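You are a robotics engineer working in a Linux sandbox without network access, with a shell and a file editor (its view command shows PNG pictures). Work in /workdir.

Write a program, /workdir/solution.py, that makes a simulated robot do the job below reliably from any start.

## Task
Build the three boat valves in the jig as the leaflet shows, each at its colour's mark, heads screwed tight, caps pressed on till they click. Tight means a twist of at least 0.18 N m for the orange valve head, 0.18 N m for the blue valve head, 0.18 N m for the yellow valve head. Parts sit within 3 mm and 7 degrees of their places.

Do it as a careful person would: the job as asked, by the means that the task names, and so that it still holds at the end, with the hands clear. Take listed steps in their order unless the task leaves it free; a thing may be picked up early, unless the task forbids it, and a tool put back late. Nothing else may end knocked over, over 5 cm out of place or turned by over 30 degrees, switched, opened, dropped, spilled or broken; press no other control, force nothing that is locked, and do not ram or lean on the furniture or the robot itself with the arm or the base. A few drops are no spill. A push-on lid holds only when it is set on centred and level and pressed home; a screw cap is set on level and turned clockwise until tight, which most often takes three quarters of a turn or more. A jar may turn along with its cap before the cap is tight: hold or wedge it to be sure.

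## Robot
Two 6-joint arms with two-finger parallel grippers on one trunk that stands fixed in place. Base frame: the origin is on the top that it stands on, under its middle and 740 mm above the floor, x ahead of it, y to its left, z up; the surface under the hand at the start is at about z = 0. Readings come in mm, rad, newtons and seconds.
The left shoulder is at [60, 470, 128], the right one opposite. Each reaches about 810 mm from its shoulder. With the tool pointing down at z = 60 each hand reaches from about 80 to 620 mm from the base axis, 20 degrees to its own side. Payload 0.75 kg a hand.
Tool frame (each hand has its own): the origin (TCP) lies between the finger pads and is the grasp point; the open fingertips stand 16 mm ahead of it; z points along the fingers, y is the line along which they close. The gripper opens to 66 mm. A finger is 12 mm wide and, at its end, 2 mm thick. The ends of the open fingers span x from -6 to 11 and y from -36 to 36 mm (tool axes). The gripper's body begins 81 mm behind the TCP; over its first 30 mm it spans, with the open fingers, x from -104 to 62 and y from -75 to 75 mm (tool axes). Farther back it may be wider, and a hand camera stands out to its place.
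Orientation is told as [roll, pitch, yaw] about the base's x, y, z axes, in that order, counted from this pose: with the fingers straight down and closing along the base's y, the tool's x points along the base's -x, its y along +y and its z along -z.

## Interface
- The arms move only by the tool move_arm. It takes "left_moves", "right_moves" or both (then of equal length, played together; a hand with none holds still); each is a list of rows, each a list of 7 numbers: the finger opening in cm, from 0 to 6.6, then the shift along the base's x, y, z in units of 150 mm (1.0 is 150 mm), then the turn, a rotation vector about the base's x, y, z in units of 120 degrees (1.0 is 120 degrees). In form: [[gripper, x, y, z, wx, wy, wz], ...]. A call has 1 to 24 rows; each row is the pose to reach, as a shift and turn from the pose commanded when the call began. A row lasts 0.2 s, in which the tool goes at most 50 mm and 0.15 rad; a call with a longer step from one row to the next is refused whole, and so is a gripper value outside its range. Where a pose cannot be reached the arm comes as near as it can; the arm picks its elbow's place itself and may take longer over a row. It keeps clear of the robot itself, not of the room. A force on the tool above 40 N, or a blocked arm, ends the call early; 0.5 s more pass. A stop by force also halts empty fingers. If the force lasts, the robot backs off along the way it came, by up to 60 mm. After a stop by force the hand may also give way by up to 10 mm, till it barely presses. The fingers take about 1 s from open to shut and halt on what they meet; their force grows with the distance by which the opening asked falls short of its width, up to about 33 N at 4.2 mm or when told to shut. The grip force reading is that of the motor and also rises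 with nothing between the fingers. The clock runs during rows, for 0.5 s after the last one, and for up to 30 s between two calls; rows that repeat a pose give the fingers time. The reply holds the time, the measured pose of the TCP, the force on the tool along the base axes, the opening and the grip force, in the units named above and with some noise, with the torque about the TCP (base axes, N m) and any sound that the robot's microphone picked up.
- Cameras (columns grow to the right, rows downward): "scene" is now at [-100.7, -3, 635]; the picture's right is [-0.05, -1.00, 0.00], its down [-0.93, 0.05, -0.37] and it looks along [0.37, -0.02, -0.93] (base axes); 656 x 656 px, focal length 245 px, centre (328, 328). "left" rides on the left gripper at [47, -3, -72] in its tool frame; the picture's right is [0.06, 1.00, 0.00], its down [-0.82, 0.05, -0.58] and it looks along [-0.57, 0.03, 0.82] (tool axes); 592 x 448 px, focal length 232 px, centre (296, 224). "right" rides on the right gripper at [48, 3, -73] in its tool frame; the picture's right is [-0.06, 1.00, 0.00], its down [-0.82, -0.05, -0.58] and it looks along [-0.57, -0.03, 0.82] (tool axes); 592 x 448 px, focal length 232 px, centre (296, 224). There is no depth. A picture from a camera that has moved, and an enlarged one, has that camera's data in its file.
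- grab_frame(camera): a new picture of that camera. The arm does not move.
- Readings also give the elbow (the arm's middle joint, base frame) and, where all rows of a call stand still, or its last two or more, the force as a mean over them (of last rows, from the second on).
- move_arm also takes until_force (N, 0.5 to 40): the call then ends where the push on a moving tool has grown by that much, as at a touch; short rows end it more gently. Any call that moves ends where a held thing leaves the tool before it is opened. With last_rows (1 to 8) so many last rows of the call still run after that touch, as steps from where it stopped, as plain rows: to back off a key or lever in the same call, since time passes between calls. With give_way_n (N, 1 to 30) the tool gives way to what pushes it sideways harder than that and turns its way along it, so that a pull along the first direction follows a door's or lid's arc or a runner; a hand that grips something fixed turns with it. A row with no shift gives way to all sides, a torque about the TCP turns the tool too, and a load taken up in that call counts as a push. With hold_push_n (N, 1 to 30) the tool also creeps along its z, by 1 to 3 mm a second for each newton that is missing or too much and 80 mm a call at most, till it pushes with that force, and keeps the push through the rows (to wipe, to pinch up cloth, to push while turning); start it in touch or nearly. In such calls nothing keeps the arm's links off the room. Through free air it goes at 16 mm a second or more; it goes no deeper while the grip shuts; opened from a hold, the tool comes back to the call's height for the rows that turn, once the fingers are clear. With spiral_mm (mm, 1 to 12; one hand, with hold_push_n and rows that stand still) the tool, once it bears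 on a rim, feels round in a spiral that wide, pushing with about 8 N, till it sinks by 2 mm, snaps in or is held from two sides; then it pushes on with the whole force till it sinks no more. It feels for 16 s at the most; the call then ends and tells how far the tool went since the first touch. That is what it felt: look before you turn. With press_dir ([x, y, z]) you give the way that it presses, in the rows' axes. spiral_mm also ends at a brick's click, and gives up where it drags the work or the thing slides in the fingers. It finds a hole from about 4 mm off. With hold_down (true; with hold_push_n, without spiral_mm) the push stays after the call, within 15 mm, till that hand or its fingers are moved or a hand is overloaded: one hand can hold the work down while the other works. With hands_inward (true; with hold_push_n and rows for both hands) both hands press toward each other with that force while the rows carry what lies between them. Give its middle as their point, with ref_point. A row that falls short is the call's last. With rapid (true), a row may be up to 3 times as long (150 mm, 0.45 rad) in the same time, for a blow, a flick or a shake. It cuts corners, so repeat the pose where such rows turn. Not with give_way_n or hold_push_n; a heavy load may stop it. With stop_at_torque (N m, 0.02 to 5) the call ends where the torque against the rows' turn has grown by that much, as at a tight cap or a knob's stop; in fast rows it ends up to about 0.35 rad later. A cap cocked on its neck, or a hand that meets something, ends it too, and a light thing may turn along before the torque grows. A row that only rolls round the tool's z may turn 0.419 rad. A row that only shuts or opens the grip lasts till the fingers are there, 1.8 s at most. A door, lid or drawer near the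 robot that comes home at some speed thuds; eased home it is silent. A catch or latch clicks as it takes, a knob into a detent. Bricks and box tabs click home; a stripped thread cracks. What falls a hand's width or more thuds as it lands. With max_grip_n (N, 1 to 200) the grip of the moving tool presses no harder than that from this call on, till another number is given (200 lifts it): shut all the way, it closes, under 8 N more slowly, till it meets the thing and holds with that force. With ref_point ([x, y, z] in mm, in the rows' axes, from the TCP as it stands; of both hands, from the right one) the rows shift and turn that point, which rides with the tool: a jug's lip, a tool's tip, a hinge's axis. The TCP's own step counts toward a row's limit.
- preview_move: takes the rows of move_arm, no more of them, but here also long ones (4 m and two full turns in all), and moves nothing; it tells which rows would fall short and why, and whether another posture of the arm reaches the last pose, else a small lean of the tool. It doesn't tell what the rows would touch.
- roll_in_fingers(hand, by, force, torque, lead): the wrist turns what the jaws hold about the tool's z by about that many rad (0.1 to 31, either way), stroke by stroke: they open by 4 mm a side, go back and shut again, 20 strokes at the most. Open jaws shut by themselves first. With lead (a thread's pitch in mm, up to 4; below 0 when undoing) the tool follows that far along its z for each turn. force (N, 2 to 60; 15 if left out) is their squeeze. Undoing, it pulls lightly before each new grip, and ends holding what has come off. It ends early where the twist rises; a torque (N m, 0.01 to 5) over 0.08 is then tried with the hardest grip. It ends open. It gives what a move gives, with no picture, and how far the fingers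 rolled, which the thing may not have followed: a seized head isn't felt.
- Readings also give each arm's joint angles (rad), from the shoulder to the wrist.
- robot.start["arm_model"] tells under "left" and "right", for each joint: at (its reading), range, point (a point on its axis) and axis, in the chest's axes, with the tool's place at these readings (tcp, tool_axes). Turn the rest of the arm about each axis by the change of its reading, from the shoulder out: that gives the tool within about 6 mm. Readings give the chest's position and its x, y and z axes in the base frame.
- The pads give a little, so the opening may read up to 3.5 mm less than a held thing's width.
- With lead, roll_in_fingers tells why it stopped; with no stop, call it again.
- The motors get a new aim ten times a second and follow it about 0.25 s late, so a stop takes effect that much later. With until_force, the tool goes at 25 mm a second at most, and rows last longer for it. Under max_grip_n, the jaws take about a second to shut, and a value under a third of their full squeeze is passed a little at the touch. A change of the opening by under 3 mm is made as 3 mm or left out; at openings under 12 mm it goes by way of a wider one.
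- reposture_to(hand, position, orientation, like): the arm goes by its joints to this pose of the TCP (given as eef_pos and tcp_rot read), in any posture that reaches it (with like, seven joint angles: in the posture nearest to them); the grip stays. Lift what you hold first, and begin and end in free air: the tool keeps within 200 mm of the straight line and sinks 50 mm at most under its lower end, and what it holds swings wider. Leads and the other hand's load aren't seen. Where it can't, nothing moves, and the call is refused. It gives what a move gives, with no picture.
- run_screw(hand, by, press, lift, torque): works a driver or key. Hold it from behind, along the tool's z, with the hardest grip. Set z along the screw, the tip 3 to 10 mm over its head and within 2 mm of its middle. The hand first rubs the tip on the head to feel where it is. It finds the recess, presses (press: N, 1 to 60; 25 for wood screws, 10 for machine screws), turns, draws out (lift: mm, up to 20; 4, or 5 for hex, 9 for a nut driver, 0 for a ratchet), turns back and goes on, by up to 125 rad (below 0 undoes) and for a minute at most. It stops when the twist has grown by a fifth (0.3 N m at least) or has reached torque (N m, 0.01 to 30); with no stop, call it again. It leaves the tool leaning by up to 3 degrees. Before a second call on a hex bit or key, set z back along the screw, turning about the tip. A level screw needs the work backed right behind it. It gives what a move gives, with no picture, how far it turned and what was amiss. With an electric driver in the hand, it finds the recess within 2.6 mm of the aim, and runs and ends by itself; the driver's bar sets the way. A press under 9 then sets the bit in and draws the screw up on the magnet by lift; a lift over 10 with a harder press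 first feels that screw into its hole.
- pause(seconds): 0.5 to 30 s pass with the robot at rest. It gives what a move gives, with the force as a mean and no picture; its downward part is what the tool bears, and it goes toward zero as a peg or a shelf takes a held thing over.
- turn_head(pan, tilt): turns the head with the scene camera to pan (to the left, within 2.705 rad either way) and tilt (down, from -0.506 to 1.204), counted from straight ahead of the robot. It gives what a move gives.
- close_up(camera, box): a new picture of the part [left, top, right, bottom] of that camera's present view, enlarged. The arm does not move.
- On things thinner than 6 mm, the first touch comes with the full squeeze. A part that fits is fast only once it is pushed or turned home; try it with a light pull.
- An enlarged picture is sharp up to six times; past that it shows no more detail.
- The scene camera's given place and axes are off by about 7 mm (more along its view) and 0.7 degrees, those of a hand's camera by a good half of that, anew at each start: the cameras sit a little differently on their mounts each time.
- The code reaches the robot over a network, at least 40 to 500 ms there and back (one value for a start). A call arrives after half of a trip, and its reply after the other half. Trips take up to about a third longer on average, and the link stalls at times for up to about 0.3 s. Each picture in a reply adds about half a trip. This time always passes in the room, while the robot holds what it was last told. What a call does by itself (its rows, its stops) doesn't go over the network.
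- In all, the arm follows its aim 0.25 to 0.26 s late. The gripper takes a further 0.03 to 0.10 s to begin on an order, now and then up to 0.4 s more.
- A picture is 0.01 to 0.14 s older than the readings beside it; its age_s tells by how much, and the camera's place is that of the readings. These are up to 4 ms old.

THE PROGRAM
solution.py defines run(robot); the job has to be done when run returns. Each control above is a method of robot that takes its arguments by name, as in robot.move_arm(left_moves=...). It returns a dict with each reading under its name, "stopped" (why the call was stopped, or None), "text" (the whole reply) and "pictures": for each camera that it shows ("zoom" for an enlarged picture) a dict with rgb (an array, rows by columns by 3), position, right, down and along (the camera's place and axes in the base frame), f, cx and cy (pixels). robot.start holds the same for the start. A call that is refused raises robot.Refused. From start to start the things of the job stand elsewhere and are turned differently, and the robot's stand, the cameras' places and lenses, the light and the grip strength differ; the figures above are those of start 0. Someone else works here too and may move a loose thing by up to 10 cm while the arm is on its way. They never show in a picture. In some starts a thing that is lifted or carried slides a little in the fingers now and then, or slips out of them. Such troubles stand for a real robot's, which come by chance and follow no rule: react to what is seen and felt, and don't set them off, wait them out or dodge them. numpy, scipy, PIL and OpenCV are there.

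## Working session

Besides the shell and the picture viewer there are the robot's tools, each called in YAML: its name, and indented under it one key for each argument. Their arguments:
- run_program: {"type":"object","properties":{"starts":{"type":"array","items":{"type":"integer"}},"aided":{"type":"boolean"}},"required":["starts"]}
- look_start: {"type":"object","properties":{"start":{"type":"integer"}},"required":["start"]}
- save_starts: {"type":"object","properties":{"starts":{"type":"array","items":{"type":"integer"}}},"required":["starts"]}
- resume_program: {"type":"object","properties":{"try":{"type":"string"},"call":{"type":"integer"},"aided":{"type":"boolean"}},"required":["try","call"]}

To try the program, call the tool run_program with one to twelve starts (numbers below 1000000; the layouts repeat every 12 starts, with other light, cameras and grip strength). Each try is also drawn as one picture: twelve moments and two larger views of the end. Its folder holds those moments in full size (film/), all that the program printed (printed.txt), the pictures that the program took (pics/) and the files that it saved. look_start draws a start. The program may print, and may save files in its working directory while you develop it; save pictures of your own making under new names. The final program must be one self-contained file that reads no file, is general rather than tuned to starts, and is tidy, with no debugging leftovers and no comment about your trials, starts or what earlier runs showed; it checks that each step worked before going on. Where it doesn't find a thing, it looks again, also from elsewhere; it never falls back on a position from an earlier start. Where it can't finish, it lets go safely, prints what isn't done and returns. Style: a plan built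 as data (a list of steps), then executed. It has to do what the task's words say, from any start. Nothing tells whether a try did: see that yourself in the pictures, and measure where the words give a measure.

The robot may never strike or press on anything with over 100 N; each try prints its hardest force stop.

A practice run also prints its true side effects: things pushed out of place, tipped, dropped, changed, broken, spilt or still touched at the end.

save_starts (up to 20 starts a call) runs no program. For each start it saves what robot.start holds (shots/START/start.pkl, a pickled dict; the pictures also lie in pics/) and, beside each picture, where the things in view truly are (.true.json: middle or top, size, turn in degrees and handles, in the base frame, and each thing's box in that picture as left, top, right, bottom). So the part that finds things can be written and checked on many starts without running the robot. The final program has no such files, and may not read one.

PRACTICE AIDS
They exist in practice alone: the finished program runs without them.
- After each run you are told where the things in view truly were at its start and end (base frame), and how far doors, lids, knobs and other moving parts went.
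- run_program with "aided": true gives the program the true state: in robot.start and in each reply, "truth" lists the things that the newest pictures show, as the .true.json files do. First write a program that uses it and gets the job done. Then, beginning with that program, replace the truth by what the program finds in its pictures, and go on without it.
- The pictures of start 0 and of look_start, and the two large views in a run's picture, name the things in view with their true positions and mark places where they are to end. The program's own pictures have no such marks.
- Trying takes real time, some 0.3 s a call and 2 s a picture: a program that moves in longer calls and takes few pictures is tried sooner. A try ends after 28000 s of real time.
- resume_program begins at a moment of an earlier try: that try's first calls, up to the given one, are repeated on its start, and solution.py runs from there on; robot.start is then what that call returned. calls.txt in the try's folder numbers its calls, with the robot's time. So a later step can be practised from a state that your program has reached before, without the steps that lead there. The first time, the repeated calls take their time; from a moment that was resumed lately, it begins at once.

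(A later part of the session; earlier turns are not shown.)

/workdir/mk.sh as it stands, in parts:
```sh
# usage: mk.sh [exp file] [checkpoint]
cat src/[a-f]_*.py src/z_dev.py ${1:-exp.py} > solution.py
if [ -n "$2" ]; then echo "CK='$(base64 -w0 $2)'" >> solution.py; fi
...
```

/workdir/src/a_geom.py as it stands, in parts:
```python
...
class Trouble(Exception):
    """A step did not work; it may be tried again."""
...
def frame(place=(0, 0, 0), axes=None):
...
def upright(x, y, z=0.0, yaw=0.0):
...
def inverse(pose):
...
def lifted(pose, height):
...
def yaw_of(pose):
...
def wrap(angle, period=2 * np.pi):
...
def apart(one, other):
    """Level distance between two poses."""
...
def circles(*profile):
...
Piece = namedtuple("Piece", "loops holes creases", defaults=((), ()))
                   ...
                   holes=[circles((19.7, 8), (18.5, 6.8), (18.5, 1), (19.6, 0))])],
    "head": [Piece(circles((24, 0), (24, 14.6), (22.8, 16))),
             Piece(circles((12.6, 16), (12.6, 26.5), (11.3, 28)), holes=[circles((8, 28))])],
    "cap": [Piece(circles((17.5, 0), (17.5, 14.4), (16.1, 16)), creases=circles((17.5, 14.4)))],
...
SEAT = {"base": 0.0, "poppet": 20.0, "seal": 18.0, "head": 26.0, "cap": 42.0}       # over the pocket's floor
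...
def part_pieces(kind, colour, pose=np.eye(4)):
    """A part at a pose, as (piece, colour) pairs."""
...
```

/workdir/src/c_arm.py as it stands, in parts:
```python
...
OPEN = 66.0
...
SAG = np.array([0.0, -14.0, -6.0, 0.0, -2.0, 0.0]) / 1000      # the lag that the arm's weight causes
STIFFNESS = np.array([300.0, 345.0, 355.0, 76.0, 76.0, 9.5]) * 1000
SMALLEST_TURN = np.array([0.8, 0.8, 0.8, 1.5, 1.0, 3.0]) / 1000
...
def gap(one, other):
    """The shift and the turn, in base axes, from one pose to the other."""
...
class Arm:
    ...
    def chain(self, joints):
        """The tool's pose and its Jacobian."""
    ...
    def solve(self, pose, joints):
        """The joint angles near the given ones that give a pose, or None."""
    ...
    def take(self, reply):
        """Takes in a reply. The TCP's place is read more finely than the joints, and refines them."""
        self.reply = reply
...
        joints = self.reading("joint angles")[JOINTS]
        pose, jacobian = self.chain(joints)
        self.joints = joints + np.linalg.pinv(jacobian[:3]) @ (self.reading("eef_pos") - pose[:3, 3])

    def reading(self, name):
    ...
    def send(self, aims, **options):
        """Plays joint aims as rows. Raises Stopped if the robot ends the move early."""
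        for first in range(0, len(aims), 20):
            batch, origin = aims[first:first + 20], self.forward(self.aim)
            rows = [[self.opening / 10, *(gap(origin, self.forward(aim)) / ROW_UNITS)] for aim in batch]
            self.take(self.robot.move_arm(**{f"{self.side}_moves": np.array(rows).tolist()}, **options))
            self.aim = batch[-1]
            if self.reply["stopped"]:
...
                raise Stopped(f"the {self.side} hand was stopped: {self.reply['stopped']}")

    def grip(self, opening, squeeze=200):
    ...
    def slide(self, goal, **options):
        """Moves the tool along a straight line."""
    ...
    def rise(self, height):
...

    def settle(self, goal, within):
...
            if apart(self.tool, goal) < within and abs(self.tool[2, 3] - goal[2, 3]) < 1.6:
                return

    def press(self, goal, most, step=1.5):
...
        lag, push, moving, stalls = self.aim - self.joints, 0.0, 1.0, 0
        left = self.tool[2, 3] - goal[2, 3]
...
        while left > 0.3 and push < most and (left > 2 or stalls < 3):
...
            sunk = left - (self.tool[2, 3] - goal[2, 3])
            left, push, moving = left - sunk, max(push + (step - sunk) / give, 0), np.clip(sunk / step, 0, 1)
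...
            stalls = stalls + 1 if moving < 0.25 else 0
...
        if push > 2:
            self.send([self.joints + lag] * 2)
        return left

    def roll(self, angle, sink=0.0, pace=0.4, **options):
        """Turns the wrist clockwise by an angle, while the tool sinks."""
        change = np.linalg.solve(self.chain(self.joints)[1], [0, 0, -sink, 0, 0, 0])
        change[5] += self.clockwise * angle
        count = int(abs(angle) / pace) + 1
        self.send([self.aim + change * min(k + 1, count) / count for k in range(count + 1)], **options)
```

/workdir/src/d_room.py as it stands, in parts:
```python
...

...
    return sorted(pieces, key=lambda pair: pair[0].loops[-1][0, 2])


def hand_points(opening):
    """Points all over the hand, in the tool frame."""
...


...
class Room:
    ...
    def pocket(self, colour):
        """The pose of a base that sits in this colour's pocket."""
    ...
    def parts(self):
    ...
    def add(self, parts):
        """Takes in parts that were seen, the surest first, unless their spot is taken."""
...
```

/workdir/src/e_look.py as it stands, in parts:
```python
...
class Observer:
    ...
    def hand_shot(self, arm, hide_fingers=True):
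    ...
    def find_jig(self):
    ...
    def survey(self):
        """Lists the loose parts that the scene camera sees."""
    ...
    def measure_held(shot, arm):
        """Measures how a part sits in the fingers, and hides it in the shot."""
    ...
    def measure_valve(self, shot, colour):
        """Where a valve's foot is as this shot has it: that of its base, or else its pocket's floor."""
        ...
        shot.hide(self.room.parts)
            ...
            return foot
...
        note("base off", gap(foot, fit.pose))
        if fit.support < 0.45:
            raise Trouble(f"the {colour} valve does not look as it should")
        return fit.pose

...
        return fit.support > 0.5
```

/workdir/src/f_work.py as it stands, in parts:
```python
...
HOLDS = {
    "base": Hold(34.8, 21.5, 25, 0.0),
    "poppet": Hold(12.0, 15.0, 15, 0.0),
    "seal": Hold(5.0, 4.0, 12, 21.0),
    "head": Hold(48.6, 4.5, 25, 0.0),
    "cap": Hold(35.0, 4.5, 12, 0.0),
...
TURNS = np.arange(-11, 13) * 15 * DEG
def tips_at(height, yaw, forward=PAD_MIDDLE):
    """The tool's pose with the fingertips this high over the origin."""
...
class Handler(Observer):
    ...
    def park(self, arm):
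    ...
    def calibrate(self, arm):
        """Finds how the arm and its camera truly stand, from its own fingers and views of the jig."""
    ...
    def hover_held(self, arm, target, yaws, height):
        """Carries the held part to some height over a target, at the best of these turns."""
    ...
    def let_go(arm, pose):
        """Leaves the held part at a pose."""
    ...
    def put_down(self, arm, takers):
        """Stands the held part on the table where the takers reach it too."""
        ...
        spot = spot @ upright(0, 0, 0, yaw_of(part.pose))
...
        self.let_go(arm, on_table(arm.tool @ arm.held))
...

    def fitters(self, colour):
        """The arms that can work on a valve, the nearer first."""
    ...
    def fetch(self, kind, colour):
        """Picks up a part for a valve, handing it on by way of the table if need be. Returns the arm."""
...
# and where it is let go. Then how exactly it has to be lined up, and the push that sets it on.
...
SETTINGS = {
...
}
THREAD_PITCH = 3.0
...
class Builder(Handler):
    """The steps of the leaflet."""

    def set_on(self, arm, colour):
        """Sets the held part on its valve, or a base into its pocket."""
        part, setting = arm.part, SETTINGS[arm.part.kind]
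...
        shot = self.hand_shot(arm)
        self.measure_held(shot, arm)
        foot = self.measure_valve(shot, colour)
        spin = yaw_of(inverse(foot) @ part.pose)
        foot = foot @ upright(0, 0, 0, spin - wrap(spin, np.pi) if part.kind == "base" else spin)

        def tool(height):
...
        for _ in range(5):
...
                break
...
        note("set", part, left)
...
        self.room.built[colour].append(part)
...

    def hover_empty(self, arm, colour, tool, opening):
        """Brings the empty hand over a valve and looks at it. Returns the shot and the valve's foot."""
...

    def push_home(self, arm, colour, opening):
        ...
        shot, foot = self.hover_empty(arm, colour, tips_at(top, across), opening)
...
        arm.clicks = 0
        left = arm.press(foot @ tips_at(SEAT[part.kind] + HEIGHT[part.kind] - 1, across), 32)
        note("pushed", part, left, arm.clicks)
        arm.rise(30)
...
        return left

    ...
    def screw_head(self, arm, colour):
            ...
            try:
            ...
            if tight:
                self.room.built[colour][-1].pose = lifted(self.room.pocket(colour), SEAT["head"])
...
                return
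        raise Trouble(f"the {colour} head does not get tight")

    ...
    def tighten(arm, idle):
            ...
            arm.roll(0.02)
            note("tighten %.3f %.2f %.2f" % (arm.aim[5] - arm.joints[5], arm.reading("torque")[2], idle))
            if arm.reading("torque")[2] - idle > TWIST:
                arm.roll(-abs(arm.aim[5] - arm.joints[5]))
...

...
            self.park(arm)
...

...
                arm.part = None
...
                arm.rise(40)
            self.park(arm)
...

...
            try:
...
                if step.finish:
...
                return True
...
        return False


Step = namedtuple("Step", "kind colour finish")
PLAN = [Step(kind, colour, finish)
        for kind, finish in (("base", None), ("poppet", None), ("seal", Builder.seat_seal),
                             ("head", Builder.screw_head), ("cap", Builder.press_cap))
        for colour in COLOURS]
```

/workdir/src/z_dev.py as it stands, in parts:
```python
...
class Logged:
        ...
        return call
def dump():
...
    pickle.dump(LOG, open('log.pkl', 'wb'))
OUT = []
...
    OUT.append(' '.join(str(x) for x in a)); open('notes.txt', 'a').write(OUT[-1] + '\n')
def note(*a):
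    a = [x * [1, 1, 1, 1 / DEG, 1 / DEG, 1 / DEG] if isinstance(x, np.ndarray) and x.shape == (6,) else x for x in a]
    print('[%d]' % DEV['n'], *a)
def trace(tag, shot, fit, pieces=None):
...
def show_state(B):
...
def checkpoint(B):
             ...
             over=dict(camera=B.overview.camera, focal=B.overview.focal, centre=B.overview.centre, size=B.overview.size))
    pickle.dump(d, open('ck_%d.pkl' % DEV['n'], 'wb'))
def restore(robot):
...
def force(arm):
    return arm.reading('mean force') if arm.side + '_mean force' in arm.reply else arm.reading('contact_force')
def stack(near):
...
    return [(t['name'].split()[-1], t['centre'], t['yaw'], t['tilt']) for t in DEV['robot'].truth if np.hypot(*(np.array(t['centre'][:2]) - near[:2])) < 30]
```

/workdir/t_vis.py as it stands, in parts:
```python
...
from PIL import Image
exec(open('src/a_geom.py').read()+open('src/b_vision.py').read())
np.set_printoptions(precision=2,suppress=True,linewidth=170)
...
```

```bash
cd /workdir && python3 - <<'E'
s=open('src/c_arm.py').read()
a=s.index("    def settle("); b=s.index("    def roll(")
s=s[:a]+'''    def settle(self, goal, within):
        """Comes down slowly on a pose, and again from above till friction lets the tool land close enough."""
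        for _ in range(4):
            self.slide(lifted(goal, 8), pace=15)
            self.slide(goal, pace=3)
            note("settle", gap(goal, self.tool)[:3])
            if apart(self.tool, goal) < within and abs(self.tool[2, 3] - goal[2, 3]) < 1.6:
                return

    def press(self, goal, most, step=1.5):
        """Goes straight down to a pose in small steps, pushing with up to most newtons, and eases off.
        The aim leads the joints by as much as the push bends them, so the tool does not drift.
        Returns the height that is left."""
        def posture_at(height):
            return self.solve(lifted(goal, height), self.joints + self.offsets) - self.offsets
        lag, push, moving, stalls = self.aim - self.joints, 0.0, 1.0, 0
        left = self.tool[2, 3] - goal[2, 3]
        track = []  # dev
        while left > 0.3 and push < most and (left > 2 or stalls < 3):
            posture = posture_at(left - moving * step)
            if push < 1.5:
                way = posture - self.joints
                preload = np.where(np.abs(way) > SMALLEST_TURN, np.sign(way) * self.play, self.preload)
                lag, self.preload = lag + 0.6 * (preload - self.preload), preload
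            down = -self.chain(self.joints)[1][2]
            give = down @ (down / STIFFNESS)
            aim = posture + lag + down / STIFFNESS * (push + (1 - moving) * step / give)
            self.send([(self.aim + aim) / 2, aim, aim])
            sunk = left - (self.tool[2, 3] - goal[2, 3])
            left, push, moving = left - sunk, max(push + (step - sunk) / give, 0), np.clip(sunk / step, 0, 1)
            lag += 0.4 * (posture_at(left) - self.joints)
            stalls = stalls + 1 if moving < 0.25 else 0
            track.append("%.1f/%.0f/%.1f" % (left, push, apart(goal, self.tool)))  # dev
        note("press", *track, force(self))
        if push > 2:
            self.send([self.joints + lag] * 2)
        return left

'''+s[b:]
s=s.replace("self.aim, self.preload = self.joints + SAG, np.zeros(6)\n                raise","self.aim, self.preload = self.joints, -SAG\n                raise")
s=s.replace('self.clicks += "click" in reply["text"]','self.clicks += any(word in str(reply.get("heard")) for word in ("snap", "click"))')
open('src/c_arm.py','w').write(s)

s=open('src/a_geom.py').read()
s=s.replace('''[Piece(circles((24.3, 0), (24.3, 15.3), (23.6, 16)), creases=circles((24.3, 15.3))),
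             Piece(circles((12.7, 16), (12.7, 26.5), (11.4, 28)), holes=[circles((8, 28))])]''','''[Piece(circles((24, 0), (24, 14.6), (22.8, 16))),
             Piece(circles((12.6, 16), (12.6, 26.5), (11.3, 28)), holes=[circles((8, 28))])]''')
open('src/a_geom.py','w').write(s)

s=open('src/d_room.py').read()
a=s.index("def valve_pieces"); b=s.index("def hand_points")
s=s[:a]+'''def valve_pieces(parts, shown):
    """The pieces of a valve as far as it is built. Those of the parts not shown only hide what is behind them."""
    pieces = [(piece, colour if part in shown else None) for part in parts
              for piece, colour in part_pieces(part.kind, part.colour, inverse(parts[0].pose) @ part.pose)]
    return sorted(pieces, key=lambda pair: pair[0].loops[-1][0, 2])


'''+s[b:]
open('src/d_room.py','w').write(s)

s=open('src/e_look.py').read()
a=s.index("        fit = shot.fit(valve_pieces(built)")
s=s[:a]+'''        pieces = valve_pieces(built, [part for part in built if part.kind != "poppet"])
        fit = shot.fit(pieces, foot, [1.5, 1.5, 0.1, 0.002, 0.002, 0.04], (6, 4, 3, 2))
        trace(colour + " base", shot, fit, pieces)
        note("base off", gap(foot, fit.pose))
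        if fit.support < 0.45:
            raise Trouble(f"the {colour} valve does not look as it should")
        return fit.pose

    def top_in_place(self, shot, colour):
        """Whether the valve's newest part is seen where it should be."""
        built = self.room.built[colour]
        foot, pieces = self.measure_valve(shot, colour), valve_pieces(built, built[-1:])
        fit = shot.fit(pieces, foot, [1, 1, 0.3, 0.004, 0.004, 0.01], (4, 3, 2))
        trace("top " + str(built[-1]), shot, fit, pieces)
        note("top off", gap(foot, fit.pose), stack(foot[:3, 3]))
        return fit.support > 0.5
'''
open('src/e_look.py','w').write(s)

s=open('src/f_work.py').read()
a=s.index("    def set_on(self"); b=s.index("    def hover_empty(")
s=s[:a]+'''    def set_on(self, arm, colour):
        """Sets the held part on its valve, or a base into its pocket."""
        part, setting = arm.part, SETTINGS[arm.part.kind]
        self.hover_held(arm, lifted(self.room.pocket(colour), setting.entry), [0, np.pi] if part.kind == "base" else TURNS, 16)
        shot = self.hand_shot(arm)
        self.measure_held(shot, arm)
        foot = self.measure_valve(shot, colour)
        spin = yaw_of(inverse(foot) @ part.pose)
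        foot = foot @ upright(0, 0, 0, spin - wrap(spin, np.pi) if part.kind == "base" else spin)

        def tool(height):
            return foot @ frame((0, 0, height)) @ inverse(arm.held)
        for _ in range(5):
            arm.slide(tool(setting.entry + 7), pace=4)
            arm.press(tool(setting.entry + 1.5), 8)
            if apart(arm.tool, tool(setting.entry + 1.5)) < setting.within:
                break
            arm.rise(10)
        left = arm.press(tool(setting.rest - 1), setting.push, setting.step)
        note("set", part, left)
        if left > 3.5:
            raise Trouble(f"the {part} does not go into place")
        self.let_go(arm, lifted(self.room.pocket(colour), setting.rest))
        self.room.built[colour].append(part)
        self.top_in_place(self.hand_shot(arm), colour)

'''+s[b:]
s=s.replace('''Setting = namedtuple("Setting", "entry rest within push")''','''Setting = namedtuple("Setting", "entry rest within step push")''')
a=s.index('    "base": Setting('); b=s.index("}\nTHREAD")
s=s[:a]+'''    "base": Setting(7.0, 0.0, 1.2, 2.0, 7),
    "poppet": Setting(34.0, 20.0, 1.1, 2.5, 6),
    "seal": Setting(34.0, 31.0, 1.0, 1.5, 6),
    "head": Setting(34.0, 32.0, 0.7, 1.0, 6),
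    "cap": Setting(54.0, 43.0, 1.2, 2.5, 7),
'''+s[b:]
s=s.replace('''        arm.rise(30)
        shot = self.hand_shot(arm)
        self.measure_valve(shot, colour)
        return left''','''        arm.rise(30)
        part.pose = lifted(self.room.pocket(colour), SEAT[part.kind])
        self.top_in_place(self.hand_shot(arm), colour)
        return left''')
s=s.replace("        arm.settle(foot @ tips_at(top + 5, across), 0.8)\n","        arm.slide(foot @ tips_at(top + 7, across), pace=4)\n")
s=s.replace("                self.measure_valve(self.hand_shot(arm), colour)\n","                self.room.built[colour][-1].pose = lifted(self.room.pocket(colour), SEAT[\"head\"])\n                self.top_in_place(self.hand_shot(arm), colour)\n")
s=s.replace("            note(\"tighten\", arm.aim[5] - arm.joints[5], arm.reading(\"torque\"), idle)\n","            note(\"tighten %.3f %.2f %.2f\" % (arm.aim[5] - arm.joints[5], arm.reading(\"torque\")[2], idle))\n")
s=s.replace("        arm.settle(lifted(spot, 5) @ inverse(arm.held), 3)\n        arm.press(lifted(spot, -4) @ inverse(arm.held), 4)","        arm.slide(lifted(spot, 6) @ inverse(arm.held), pace=8)\n        arm.press(lifted(spot, -4) @ inverse(arm.held), 5, 2.0)")
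s=s.replace('''

Step = namedtuple''','''
    def prepare(self):
        for arm in self.arms:
            self.park(arm)
        self.find_jig()
        self.survey()
        for arm in self.arms:
            self.calibrate(arm)
        self.survey()

    def recover(self):
        """Frees the hands, takes them out of the way and looks at the table afresh."""
        for arm in self.arms:
            if arm.part and abs(arm.width - HOLDS[arm.part.kind].width) < 3.5:
                arm.rise(20)
                self.put_down(arm, [])
            elif arm.tool[2, 3] < 150:
                arm.part = None
                arm.grip(min(arm.width + 10, OPEN))
                arm.rise(40)
            self.park(arm)
        self.survey()

    def carry_out(self, step):
        """Does one step of the plan, trying again after trouble. Returns whether it is done."""
        built = self.room.built[step.colour]
        for _ in range(4):
            checkpoint(self)
            try:
                arm = self.fitters(step.colour)[0]
                if step.kind not in [part.kind for part in built]:
                    arm = self.fetch(step.kind, step.colour)
                    self.set_on(arm, step.colour)
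                if step.finish:
                    step.finish(self, arm, step.colour)
                return True
            except Trouble as trouble:
                print(f"{step.colour} {step.kind}: {trouble}")
                self.recover()
        return False


Step = namedtuple''')
open('src/f_work.py','w').write(s)

s=open('src/z_dev.py').read()
s=s.replace("def stack(near):\n","def stack(near):\n    if not DEV['robot'].truth: return ''\n")
s=s.replace("""def dump():
""","""def dump():
    if 'CK' not in globals(): pickle.dump(DEV['robot'].start, open('start.pkl', 'wb'))
""")
s=s.replace("pickle.dump(d, open('ck_%d.pkl' % DEV['n'], 'wb')); note('checkpoint')","pickle.dump(d, open('ck_%d.pkl' % DEV['n'], 'wb'))")
s=s.replace("def note(*a):\n","OUT = []\ndef print(*a):\n    OUT.append(' '.join(str(x) for x in a)); open('notes.txt', 'a').write(OUT[-1] + '\\n')\ndef note(*a):\n")
open('src/z_dev.py','w').write(s)
E
cat > exp.py <<'E'
def run(robot):
    import builtins
    robot = Logged(robot); t0 = time.time()
    try:
        if 'CK' in globals(): B = restore(robot)
        else: B = DEV['B'] = Builder(robot); B.prepare(); show_state(B)
        failed = set()
        for step in PLAN:
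            built = B.room.built[step.colour]
            if step.colour in failed or step.kind in [p.kind for p in built]: continue
            note('=====', step.kind, step.colour)
            if not B.carry_out(step): failed.add(step.colour); print('FAILED', step)
        for arm in B.arms: B.park(arm)
    except Exception: print(traceback.format_exc())
    dump()
    builtins.print('\n'.join([l for l in OUT if not l.startswith(('[', 'left', 'right', 'scene', 'leaflet', 'loose'))][-12:]), 'real %.0f' % (time.time() - t0))
E
cat > pr.sh <<'E'
sed -e "s/'//g; s/\.0\([],]\)/\1/g; s/  */ /g; s/\[ /[/g" runs/$1*/notes.txt | cut -c1-${2:-170}
E
sh mk.sh exp.py
```

```text
(no output)
```

run_program:
  starts: [0,2]
  aided: true

```text
start 0: the program ran to its end; ended at 761 s after 434 calls; force stops 0; side effects: boat base yellow is still touched; picture: runs/020_start0/film.png
truly, at the start (base frame, mm): orange valve base middle [385.0, 188.0, 17.0], turned -25.0 degrees; white poppet middle [172.0, 328.0, 13.0], turned 159.0 degrees; black seal middle [459.0, 332.0, 4.0], turned -30.0 degrees; blue valve base middle [271.0, 82.0, 17.0], turned -100.0 degrees; white poppet middle [537.0, 220.0, 13.0], turned -67.0 degrees; black seal middle [183.0, -89.0, 4.0], turned 14.0 degrees; yellow valve base middle [321.0, 298.0, 17.0], turned -136.0 degrees; white poppet middle [357.0, -106.0, 13.0], turned 150.0 degrees; black seal middle [446.0, 32.0, 4.0], turned 75.0 degrees; orange valve head middle [374.0, -223.0, 14.0], turned 15.0 degrees; orange dust cap middle [185.0, -406.0, 8.0], turned -57.0 degrees; blue valve head middle [95.0, -220.0, 14.0], turned -54.0 degrees; blue dust cap middle [365.0, -407.0, 8.0], turned 79.0 degrees; yellow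 valve head middle [416.0, -337.0, 14.0], turned 126.0 degrees; yellow dust cap middle [286.0, -435.0, 8.0], turned -5.0 degrees; leaflet middle [626.0, -37.0, 133.0], turned -87.0 degrees
truly, at the end (base frame, mm): orange valve base middle [271.0, -5.0, 30.0], turned -90.0 degrees; white poppet middle [271.0, -101.0, 46.0], turned 112.0 degrees; black seal middle [459.0, 332.0, 4.0], turned -30.0 degrees; blue valve base middle [270.0, -101.0, 30.0], turned -90.0 degrees; white poppet middle [331.0, -465.0, 219.0], turned 148.0 degrees; black seal middle [183.0, -89.0, 4.0], turned 14.0 degrees; yellow valve base middle [332.0, -464.0, 203.0], turned 36.0 degrees; white poppet middle [271.0, -6.0, 46.0], turned -180.0 degrees; black seal middle [446.0, 32.0, 4.0], turned 75.0 degrees; orange valve head middle [374.0, -223.0, 14.0], turned 15.0 degrees; orange dust cap middle [185.0, -406.0, 8.0], turned -57.0 degrees; blue valve head middle [95.0, -220.0, 14.0], turned -54.0 degrees; blue dust cap middle [365.0, -407.0, 8.0], turned 79.0 degrees; yellow valve head middle [416.0, -337.0, 14.0], turned 126.0 degrees; yellow dust cap middle [286.0, -435.0, 8.0], turned -5.0 degrees
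orange seal: the black seal is not where it was
FAILED Step(kind='seal', colour='orange', finish=<function Builder.seat_seal at 0x7efcbff18400>)
blue seal: the black seal is not where it was
blue seal: the black seal is not where it was
blue seal: the black seal is not where it was
blue seal: the black seal is not where it was
FAILED Step(kind='seal', colour='blue', finish=<function Builder.seat_seal at 0x7efcbff18400>)
yellow seal: the black seal is not where it was
yellow seal: the black seal is not where it was
yellow seal: the black seal is not where it was
yellow seal: the black seal is not where it was
FAILED Step(kind='seal', colour='yellow', finish=<function Builder.seat_seal at 0x7efcbff18400>) real 756

start 2: the program ran to its end; ended at 1337 s after 1011 calls; force stops 0; side effects: none; picture: runs/020_start2/film.png
truly, at the start (base frame, mm): orange valve base middle [382.0, 276.0, 17.0], turned -100.0 degrees; white poppet middle [399.0, 415.0, 13.0], turned 161.0 degrees; black seal middle [91.0, -32.0, 4.0], turned 149.0 degrees; blue valve base middle [383.0, -41.0, 17.0], turned -83.0 degrees; white poppet middle [234.0, 326.0, 13.0], turned -1.0 degrees; black seal middle [204.0, 264.0, 4.0], turned -75.0 degrees; yellow valve base middle [358.0, 77.0, 17.0], turned 100.0 degrees; white poppet middle [141.0, 133.0, 13.0], turned -99.0 degrees; black seal middle [203.0, 485.0, 4.0], turned 132.0 degrees; orange valve head middle [412.0, -151.0, 14.0], turned -31.0 degrees; orange dust cap middle [360.0, -398.0, 8.0], turned 108.0 degrees; blue valve head middle [191.0, -181.0, 14.0], turned 107.0 degrees; blue dust cap middle [587.0, -304.0, 8.0], turned 35.0 degrees; yellow valve head middle [420.0, -252.0, 14.0], turned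 -90.0 degrees; yellow dust cap middle [164.0, -334.0, 8.0], turned -152.0 degrees; leaflet middle [602.0, -10.0, 133.0], turned -84.0 degrees
truly, at the end (base frame, mm): orange valve base middle [268.0, 58.0, 37.0], turned -165.0 degrees; black seal middle [270.0, 0.0, 35.0], turned 137.0 degrees; blue valve base middle [271.0, 0.0, 30.0], turned -91.0 degrees; white poppet middle [341.0, -109.0, 9.0], turned 5.0 degrees; black seal middle [270.0, -96.0, 35.0], turned -124.0 degrees; yellow valve base middle [270.0, -96.0, 30.0], turned 90.0 degrees; white poppet middle [270.0, 0.0, 46.0], turned -84.0 degrees; black seal middle [203.0, 485.0, 4.0], turned 132.0 degrees; orange valve head middle [414.0, -154.0, 14.0], turned -38.0 degrees; orange dust cap middle [360.0, -398.0, 8.0], turned 108.0 degrees; blue valve head middle [271.0, 0.0, 53.0], turned 100.0 degrees; blue dust cap middle [270.0, -1.0, 64.0], turned -175.0 degrees; yellow valve head middle [270.0, -96.0, 53.0], turned -91.0 degrees; yellow dust cap middle [270.0, -96.0, 64.0], turned -135.0 degrees
orange poppet: the orange valve does not look as it should
blue poppet: the white poppet is not where it was
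blue poppet: the white poppet is not where it was
orange seal: the orange valve does not look as it should
orange seal: the orange valve does not look as it should
orange seal: the orange valve does not look as it should
orange seal: the orange valve does not look as it should
FAILED Step(kind='seal', colour='orange', finish=<function Builder.seat_seal at 0x7fb0bb438400>)
yellow seal: the yellow valve does not look as it should
yellow head: the yellow head does not go into place
yellow head: the yellow head does not go into place real 1391
```

```bash
cd /workdir; sh pr.sh 020_start0 200 | grep -v -e 'travel' -e 'jig off' -e 'jig sup' -e 'base off' | sed -n 1,125p
```

```text
[8] survey [(yellow base, [325, 301], 0.95), (orange base, [390, 192], 0.94), (blue head, [103, -218], 0.93), (white poppet, [175, 330], 0.93), (yellow head, [423, -332], 0.92), (blue base, [275, 85],
[9] #2 fingers sup 0.98 n 64 [332.34 471.04 226.91] yaw 0.0 tilt 179.7 
[25] #9 fingers sup 0.98 n 64 [324.75 -472.32 234.11] yaw 0.3 tilt 179.8 
[43] survey [(yellow base, [326, 291], 0.95), (orange base, [389, 182], 0.94), (blue head, [99, -225], 0.94), (blue base, [274, 76], 0.93), (yellow head, [419, -342], 0.93), (white poppet, [176, 322],
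left offsets [-2.03 0.46 -0.57 5.77 0.08 0.56] mount [0.22 -0.21 -9.81 -0.06 0.32 -0.12] play [3. 11. 6. 2.2 1.5 1.5]
right offsets [-0.26 -0.23 0.41 -2.26 0.05 0.99] mount [-0.54 0.64 2.24 0.11 -0.04 0.2 ] play [3. 11. 6. 2.2 1.5 1.5]
scene [4.13 1.6 0.22 -0.03 0.52 0.4 ] jig [273.17 -106.03 -0.02 -0.18]
leaflet (array([536.43, -37.5 ]), np.float64(2.8)) rail 746.0
loose [(yellow base, [326, 291]), (orange base, [389, 182]), (blue head, [99, -225]), (blue base, [274, 76]), (yellow head, [419, -342]), (white poppet, [176, 322]), (orange head, [376, -229]), (blue 
[43] ===== base orange
[45] #16 0.94 orange base sup 0.84 n 171 [389.47 183.53 -1.74] yaw 155.2 tilt 0.4 TRUE [385, 188, 17] yaw -25.0 tilt 0 err [4.37 -4.53 -1.74]
[47] #17 0.95 orange base sup 0.80 n 202 [389.33 183.1 -2.03] yaw 154.9 tilt 0.5 TRUE [385, 188, 17] yaw -25.0 tilt 0 err [4.2 -5. -2.03]
[49] settle [0.18 0.96 1.02]
[50] gripped 34.0 22.2
[52] #18 held orange base sup 0.89 n 190 [390.48 185.19 36.17] yaw 154.9 tilt 0.3 TRUE [386, 190, 55] yaw -25.0 tilt 0 err [4.55 -4.88 -1.83]
[52] held change [0.26 0.06 1.9 -0.04 0.13 -0.37] 34.0
[55] #19 held orange base sup 0.81 n 192 [274.03 -9.55 32.36] yaw 89.4 tilt 0.1 TRUE [270, -2, 50] yaw -90.0 tilt 0 err [4.02 -7.58 -0.64]
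[55] held change [0.12 0.02 -0.33 -0.12 0.05 0.38] 34.0
[62] press 8.8/1/0.9 7.8/1/1.4 5.9/1/1.7 3.6/0/1.1 0.7/0/0.6 -1.5/0/0.2 [-0.8 1.4 0.6]
[66] press 7.2/1/0.4 4.7/1/0.3 4.0/2/0.4 0.3/0/0.3 [-1.7 4.2 0.8]
[66] set orange base 0.2922878119735941
[69] #22 orange base sup 0.74 n 191 [273.97 -12.09 13.27] yaw 89.2 tilt 0.2 TRUE [270, -5, 30] yaw -90.0 tilt 0 err [4. -7.03 0.27]
[69] #23 top orange base sup 0.75 n 191 [273.96 -12.22 13.02] yaw 89.1 tilt 0.3 TRUE [270, -5, 30] yaw -90.0 tilt 0 err [3.99 -7.13 0.02]
[69] top off [-0.01 -0.13 -0.24 -0.1 -0.03 -0.04] [(base, [270, -5, 30], -90, 0)]
[69] ===== base blue
[71] #24 0.92 blue base sup 0.80 n 164 [274.53 74.73 -0.86] yaw 80.4 tilt 0.3 TRUE [271, 82, 17] yaw -100.0 tilt 0 err [3.47 -7.2 -0.86]
[73] #25 0.93 blue base sup 0.79 n 206 [274.42 74.55 -0.38] yaw 80.2 tilt 0.4 TRUE [271, 82, 17] yaw -100.0 tilt 0 err [3.37 -7.35 -0.38]
[75] settle [-0.79 1.18 -0.26]
[76] gripped 34.0 22.1
[78] #26 held blue base sup 0.83 n 190 [275.44 73.17 40.57] yaw 80.6 tilt 0.6 TRUE [271, 80, 58] yaw -99.0 tilt 0 err [4.43 -6.63 -0.43]
[78] held change [-0.2 -0.13 0.82 0.15 -0.32 -0.25] 34.0
[81] #27 held blue base sup 0.80 n 190 [134.72 3.73 33.21] yaw 59.9 tilt 0.2 TRUE [131, 12, 49] yaw -120.0 tilt 1 err [3.78 -8.29 1.21]
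[81] held change [-0.14 0.03 0.31 -0.01 -0.05 0.16] 34.0
[87] press 8.6/0/1.4 4.7/0/0.2 4.5/2/1.6 4.5/4/1.6 4.5/7/1.6 [0.6 -3.8 11.9]
[95] #28 0.92 blue base sup 0.78 n 184 [139.06 8.54 -0.83] yaw 60.3 tilt 0.5 TRUE [131, 11, 17] yaw -120.0 tilt 0 err [8. -2.6 -0.83]
[97] #29 0.97 blue base sup 0.73 n 225 [139.18 8.22 -0.73] yaw 60.4 tilt 0.3 TRUE [131, 11, 17] yaw -120.0 tilt 0 err [8.17 -2.85 -0.73]
[99] settle [-0.76 0.08 -0.91]
[100] gripped 34.2 22.0
[102] #30 held blue base sup 0.80 n 220 [139.4 6.98 38.66] yaw 60.6 tilt 0.4 TRUE [132, 10, 56] yaw -120.0 tilt 0 err [7.51 -3.07 -0.34]
[102] held change [-0.09 -0.23 0.8 0.02 -0.46 -0.03] 34.2
[105] #31 held blue base sup 0.79 n 222 [273.39 -103.43 34.65] yaw 89.4 tilt 0.8 TRUE [268, -98, 51] yaw -91.0 tilt 0 err [5.47 -5.67 0.64]
[105] held change [0.13 0.05 -0.46 0.39 -0.55 0.45] 34.2
[108] press 2.9/0/1.9 0.2/0/1.6 [-1.4 -2.7 0.8]
[114] press 2.9/0/1.6 1.9/1/0.6 1.6/2/0.4 0.1/2/0.8 [0.3 -0.8 0.9]
[120] press 4.9/0/0.4 2.8/0/0.8 -0.1/0/0.2 [-1.3 -0.7 0.2]
[127] press 7.6/0/0.4 7.1/2/0.4 4.6/2/1.0 2.2/1/0.7 1.2/2/0.9 0.9/5/0.9 0.7/7/0.9 [-1. 0.5 13.2]
[128] set blue base 0.7123261972063446
[131] #34 blue base sup 0.78 n 210 [276.19 -104.62 13.57] yaw 89.7 tilt 0.2 TRUE [271, -99, 30] yaw -90.0 tilt 0 err [5.21 -5.66 0.57]
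[131] #35 top blue base sup 0.78 n 211 [276.19 -104.53 13.36] yaw 89.7 tilt 0.3 TRUE [271, -99, 30] yaw -90.0 tilt 0 err [5.21 -5.62 0.36]
[131] top off [0. 0.08 -0.21 0.13 -0.01 0.01] [(base, [271, -99, 30], -90, 0)]
[131] ===== base yellow
[135] #36 0.97 yellow base sup 0.85 n 175 [324.3 293.15 -0.98] yaw 43.4 tilt 0.4 TRUE [321, 298, 17] yaw -136.0 tilt 0 err [3.25 -4.97 -0.98]
[137] #37 0.96 yellow base sup 0.87 n 203 [324.58 292.77 -0.79] yaw 43.4 tilt 0.5 TRUE [321, 298, 17] yaw -136.0 tilt 0 err [3.52 -5.36 -0.79]
[139] settle [-0.36 -0.09 0.04]
[140] gripped 33.8 22.9
[142] #38 held yellow base sup 0.87 n 189 [325.3 290.67 40.3 ] yaw 43.8 tilt 0.2 TRUE [321, 295, 58] yaw -136.0 tilt 0 err [4.27 -4.37 -0.7 ]
[142] held change [-0.02 0.15 1.11 -0.2 0.31 -0.46] 33.8
[145] #39 held yellow base sup 0.86 n 190 [136.38 5.79 35.03] yaw 0.0 tilt 0.5 TRUE [133, 14, 51] yaw -180.0 tilt 1 err [3.42 -8.34 1.03]
[145] held change [-0.05 -0.05 0.06 -0.06 0.02 0.23] 33.8
[151] press 7.2/0/1.7 5.0/0/1.2 4.8/2/2.1 4.8/4/2.1 4.8/7/2.0 [0.2 -5.4 11.3]
[159] #40 0.92 yellow base sup 0.86 n 182 [139.66 8.05 -0.76] yaw 0.3 tilt 0.4 TRUE [132, 11, 17] yaw -180.0 tilt 0 err [7.65 -3.06 -0.76]
[161] #41 0.97 yellow base sup 0.80 n 227 [139.89 8.16 -0.22] yaw 0.1 tilt 0.3 TRUE [132, 11, 17] yaw -180.0 tilt 0 err [7.9 -2.92 -0.22]
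[163] settle [-1.34 0.46 0.58]
[164] gripped 33.8 22.3
[166] #42 held yellow base sup 0.88 n 218 [138.88 7.54 39.91] yaw 0.0 tilt 0.7 TRUE [131, 11, 57] yaw -180.0 tilt 0 err [7.99 -3.31 -0.09]
[166] held change [0.14 -0.18 0.63 0.04 0. -0.01] 33.8
[170] #43 held yellow base sup 0.81 n 216 [271.56 -200.94 36.85] yaw -90.1 tilt 0.6 TRUE [269, -195, 54] yaw 90.0 tilt 0 err [2.4 -5.89 -0.16]
[170] held change [-0. -0.01 -0.35 -0.07 -0.38 0.01] 33.8
[174] press 4.2/1/0.8 1.5/0/1.9 0.3/1/0.8 [-0.3 0.2 1. ]
[181] press 8.1/1/1.1 6.0/0/1.0 4.8/2/0.6 3.3/3/0.8 0.9/2/0.6 0.6/5/0.4 0.3/9/0.7 [0.1 -1.6 11.8]
[182] set yellow base 0.25211898082883977
[185] #46 yellow base sup 0.82 n 208 [272.84 -200.48 13.52] yaw 89.8 tilt 0.1 TRUE [270, -194, 30] yaw 90.0 tilt 0 err [2.86 -6.47 0.52]
[185] #47 top yellow base sup 0.83 n 208 [272.87 -200.49 13.47] yaw 89.8 tilt 0.1 TRUE [270, -194, 30] yaw 90.0 tilt 0 err [2.85 -6.47 0.47]
[185] top off [0.03 -0.01 -0.05 -0.03 -0.16 -0. ] [(base, [270, -194, 30], 90, 0)]
[185] ===== poppet orange
[187] #48 0.95 white poppet sup 0.88 n 42 [362.64 -113. 0.35] yaw 0.0 tilt 0.6 TRUE [357, -106, 13] yaw 150.0 tilt 0 err [5.54 -7.1 0.35]
[189] #49 0.94 white poppet sup 0.91 n 53 [363.22 -112.88 -0.03] yaw 0.0 tilt 1.1 TRUE [357, -106, 13] yaw 150.0 tilt 0 err [6.02 -7.03 -0.03]
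[191] settle [0.68 1.46 -1.33]
[193] settle [0.61 0.13 2.41]
[195] settle [0.81 1.18 -2.65]
[197] settle [0.36 0.73 3.82]
[198] gripped 10.8 15.7
[200] #50 held white poppet sup 0.82 n 38 [363.91 -114.36 40.49] yaw -0.1 tilt 0.3 TRUE [359, -107, 53] yaw 150.0 tilt 0 err [4.85 -7.35 0.49]
[200] held change [0.37 -0.13 -0.12 -0.04 -0.05 -0. ] 10.8
[203] #51 held white poppet sup 0.97 n 39 [276.94 -11.19 63.74] yaw 29.6 tilt 0.2 TRUE [270, -6, 76] yaw 180.0 tilt 0 err [6.98 -5.2 0.74]
[203] held change [0.21 0.05 -0.31 -0.02 -0.02 -0. ] 10.8
[203] #53 orange base sup 0.75 n 151 [277.29 -10.69 13.94] yaw 90.0 tilt 0.2 TRUE [270, -5, 30] yaw -90.0 tilt 0 err [7.31 -5.75 0.94]
[211] press 5.3/0/1.9 4.7/1/0.7 4.4/2/0.2 2.8/2/1.3 2.5/3/1.3 0.3/2/1.4 -0.9/3/0.8 [0.1 -1.1 0.9]
[217] press 10.0/0/1.1 7.6/0/0.2 4.8/0/0.4 2.9/1/0.5 0.3/0/0.2 [-0.2 -1. 5.2]
[217] set white poppet 0.25774559399010855
[220] #55 orange base sup 0.73 n 191 [277.92 -10.66 13.87] yaw 89.9 tilt 0.2 TRUE [271, -5, 30] yaw -90.0 tilt 0 err [6.92 -5.71 0.87]
[220] #56 top white poppet sup 1.00 n 23 [278.12 -11.06 13.87] yaw 89.9 tilt 0.2 TRUE [271, -6, 46] yaw -180.0 tilt 0 err [7.12 -5.1 -19.13]
[220] top off [0.2 -0.4 0. 0.02 0.01 0. ] [(base, [271, -5, 30], -90, 0), (poppet, [271, -6, 46], -180, 0)]
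[220] ===== poppet blue
[223] #57 0.96 white poppet sup 0.97 n 38 [175.92 321.09 0.41] yaw -0.0 tilt 0.6 TRUE [172, 328, 13] yaw 159.0 tilt 0 err [3.86 -6.79 0.41]
[225] #58 0.97 white poppet sup 0.94 n 49 [175.68 320.59 0.64] yaw -0.0 tilt 1.0 TRUE [172, 328, 13] yaw 159.0 tilt 0 err [3.56 -7.22 0.64]
[227] settle [0.95 0.55 0.72]
[228] gripped 11.0 15.5
[230] #59 held white poppet sup 0.79 n 33 [178.86 319.93 43.76] yaw -0.1 tilt 1.2 TRUE [175, 327, 57] yaw 158.0 tilt 1 err [3.72 -6.84 -0.24]
[230] held change [0.78 -0.15 0.42 0.03 -0.05 0. ] 11.0
[233] #60 held white poppet sup 0.73 n 33 [106.56 4.82 33.35] yaw -29.7 tilt 0.1 TRUE [103, 14, 45] yaw 144.0 tilt 1 err [3.58 -9.17 1.35]
[233] held change [0.04 0.32 -0.24 0. 0.03 -0. ] 10.8
[238] press 5.9/0/2.7 5.1/1/1.4 5.1/4/1.5 5.0/6/0.6 [0.8 -2.3 8.8]
[246] #61 0.93 white poppet sup 0.95 n 40 [110.42 11.05 -0.76] yaw -29.7 tilt 0.9 TRUE [102, 13, 13] yaw 143.0 tilt 0 err [8.36 -2.15 -0.77]
[248] #62 0.95 white poppet sup 0.96 n 55 [110.63 10.89 -0.36] yaw -29.7 tilt 1.0 TRUE [102, 13, 13] yaw 143.0 tilt 0 err [8.56 -2.33 -0.36]
[250] settle [-2.25 -0.17 0.4 ]
[252] settle [0.79 -1.31 -1.68]
[254] settle [0.75 0.4 0.43]
[255] gripped 11.0 15.5
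[257] #63 held white poppet sup 0.69 n 42 [112.22 8.82 41.21] yaw -29.9 tilt 0.3 TRUE [104, 12, 54] yaw 143.0 tilt 0 err [8.28 -3.16 0.21]
[257] held change [0.08 -0.12 -0.11 0. -0.01 -0. ] 11.0
[260] #64 held white poppet sup 0.86 n 43 [272.98 -107.43 63.18] yaw -60.3 tilt 0.3 TRUE [268, -101, 75] yaw 112.0 tilt 0 err [5.03 -6.4 1.18]
[260] held change [0.16 0. -0.1 -0.01 -0.05 0. ] 11.0
[260] #66 blue base sup 0.81 n 145 [276.15 -105.5 13.7 ] yaw 89.9 tilt 0.0 TRUE [271, -99, 30] yaw -90.0 tilt 0 err [5.16 -6.5 0.7 ]
[264] press 3.9/1/1.4 2.1/1/0.6 0.0/0/1.2 [0. 0.9 1.4]
[269] press 3.7/0/2.8 1.7/0/1.9 -0.2/0/1.0 [2. 2.1 -0.2]
[275] press 11.0/0/1.4 6.1/0/1.5 3.0/0/0.5 1.1/1/1.0 0.9/4/0.9 0.7/7/0.9 [1.6 3.6 11. ]
[276] set white poppet 0.6974465522004891
[279] #68 blue base sup 0.81 n 201 [275.46 -106.7 13.66] yaw 89.8 tilt 0.0 TRUE [270, -101, 30] yaw -90.0 tilt 0 err [5.47 -5.7 0.66]
[279] #69 top white poppet sup 1.00 n 23 [276.33 -106.56 13.69] yaw 89.8 tilt 0.1 TRUE [271, -101, 46] yaw 112.0 tilt 0 err [5.34 -5.56 -19.31]
[279] top off [0.87 0.14 0.03 0.01 0.02 0. ] [(poppet, [271, -101, 46], 112, 0), (base, [270, -101, 30], -90, 0)]
[279] ===== poppet yellow
[282] #70 0.95 white poppet sup 0.83 n 53 [541.13 215.42 -1.76] yaw -0.0 tilt 0.9 TRUE [537, 220, 13] yaw -67.0 tilt 0 err [3.91 -4.56 -1.77]
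[284] #71 0.92 white poppet sup 0.85 n 55 [541.38 214.63 -1.75] yaw 0.0 tilt 0.8 TRUE [537, 220, 13] yaw -67.0 tilt 0 err [4.2 -5.38 -1.75]
[286] settle [0.1 -0.53 0.14]
```

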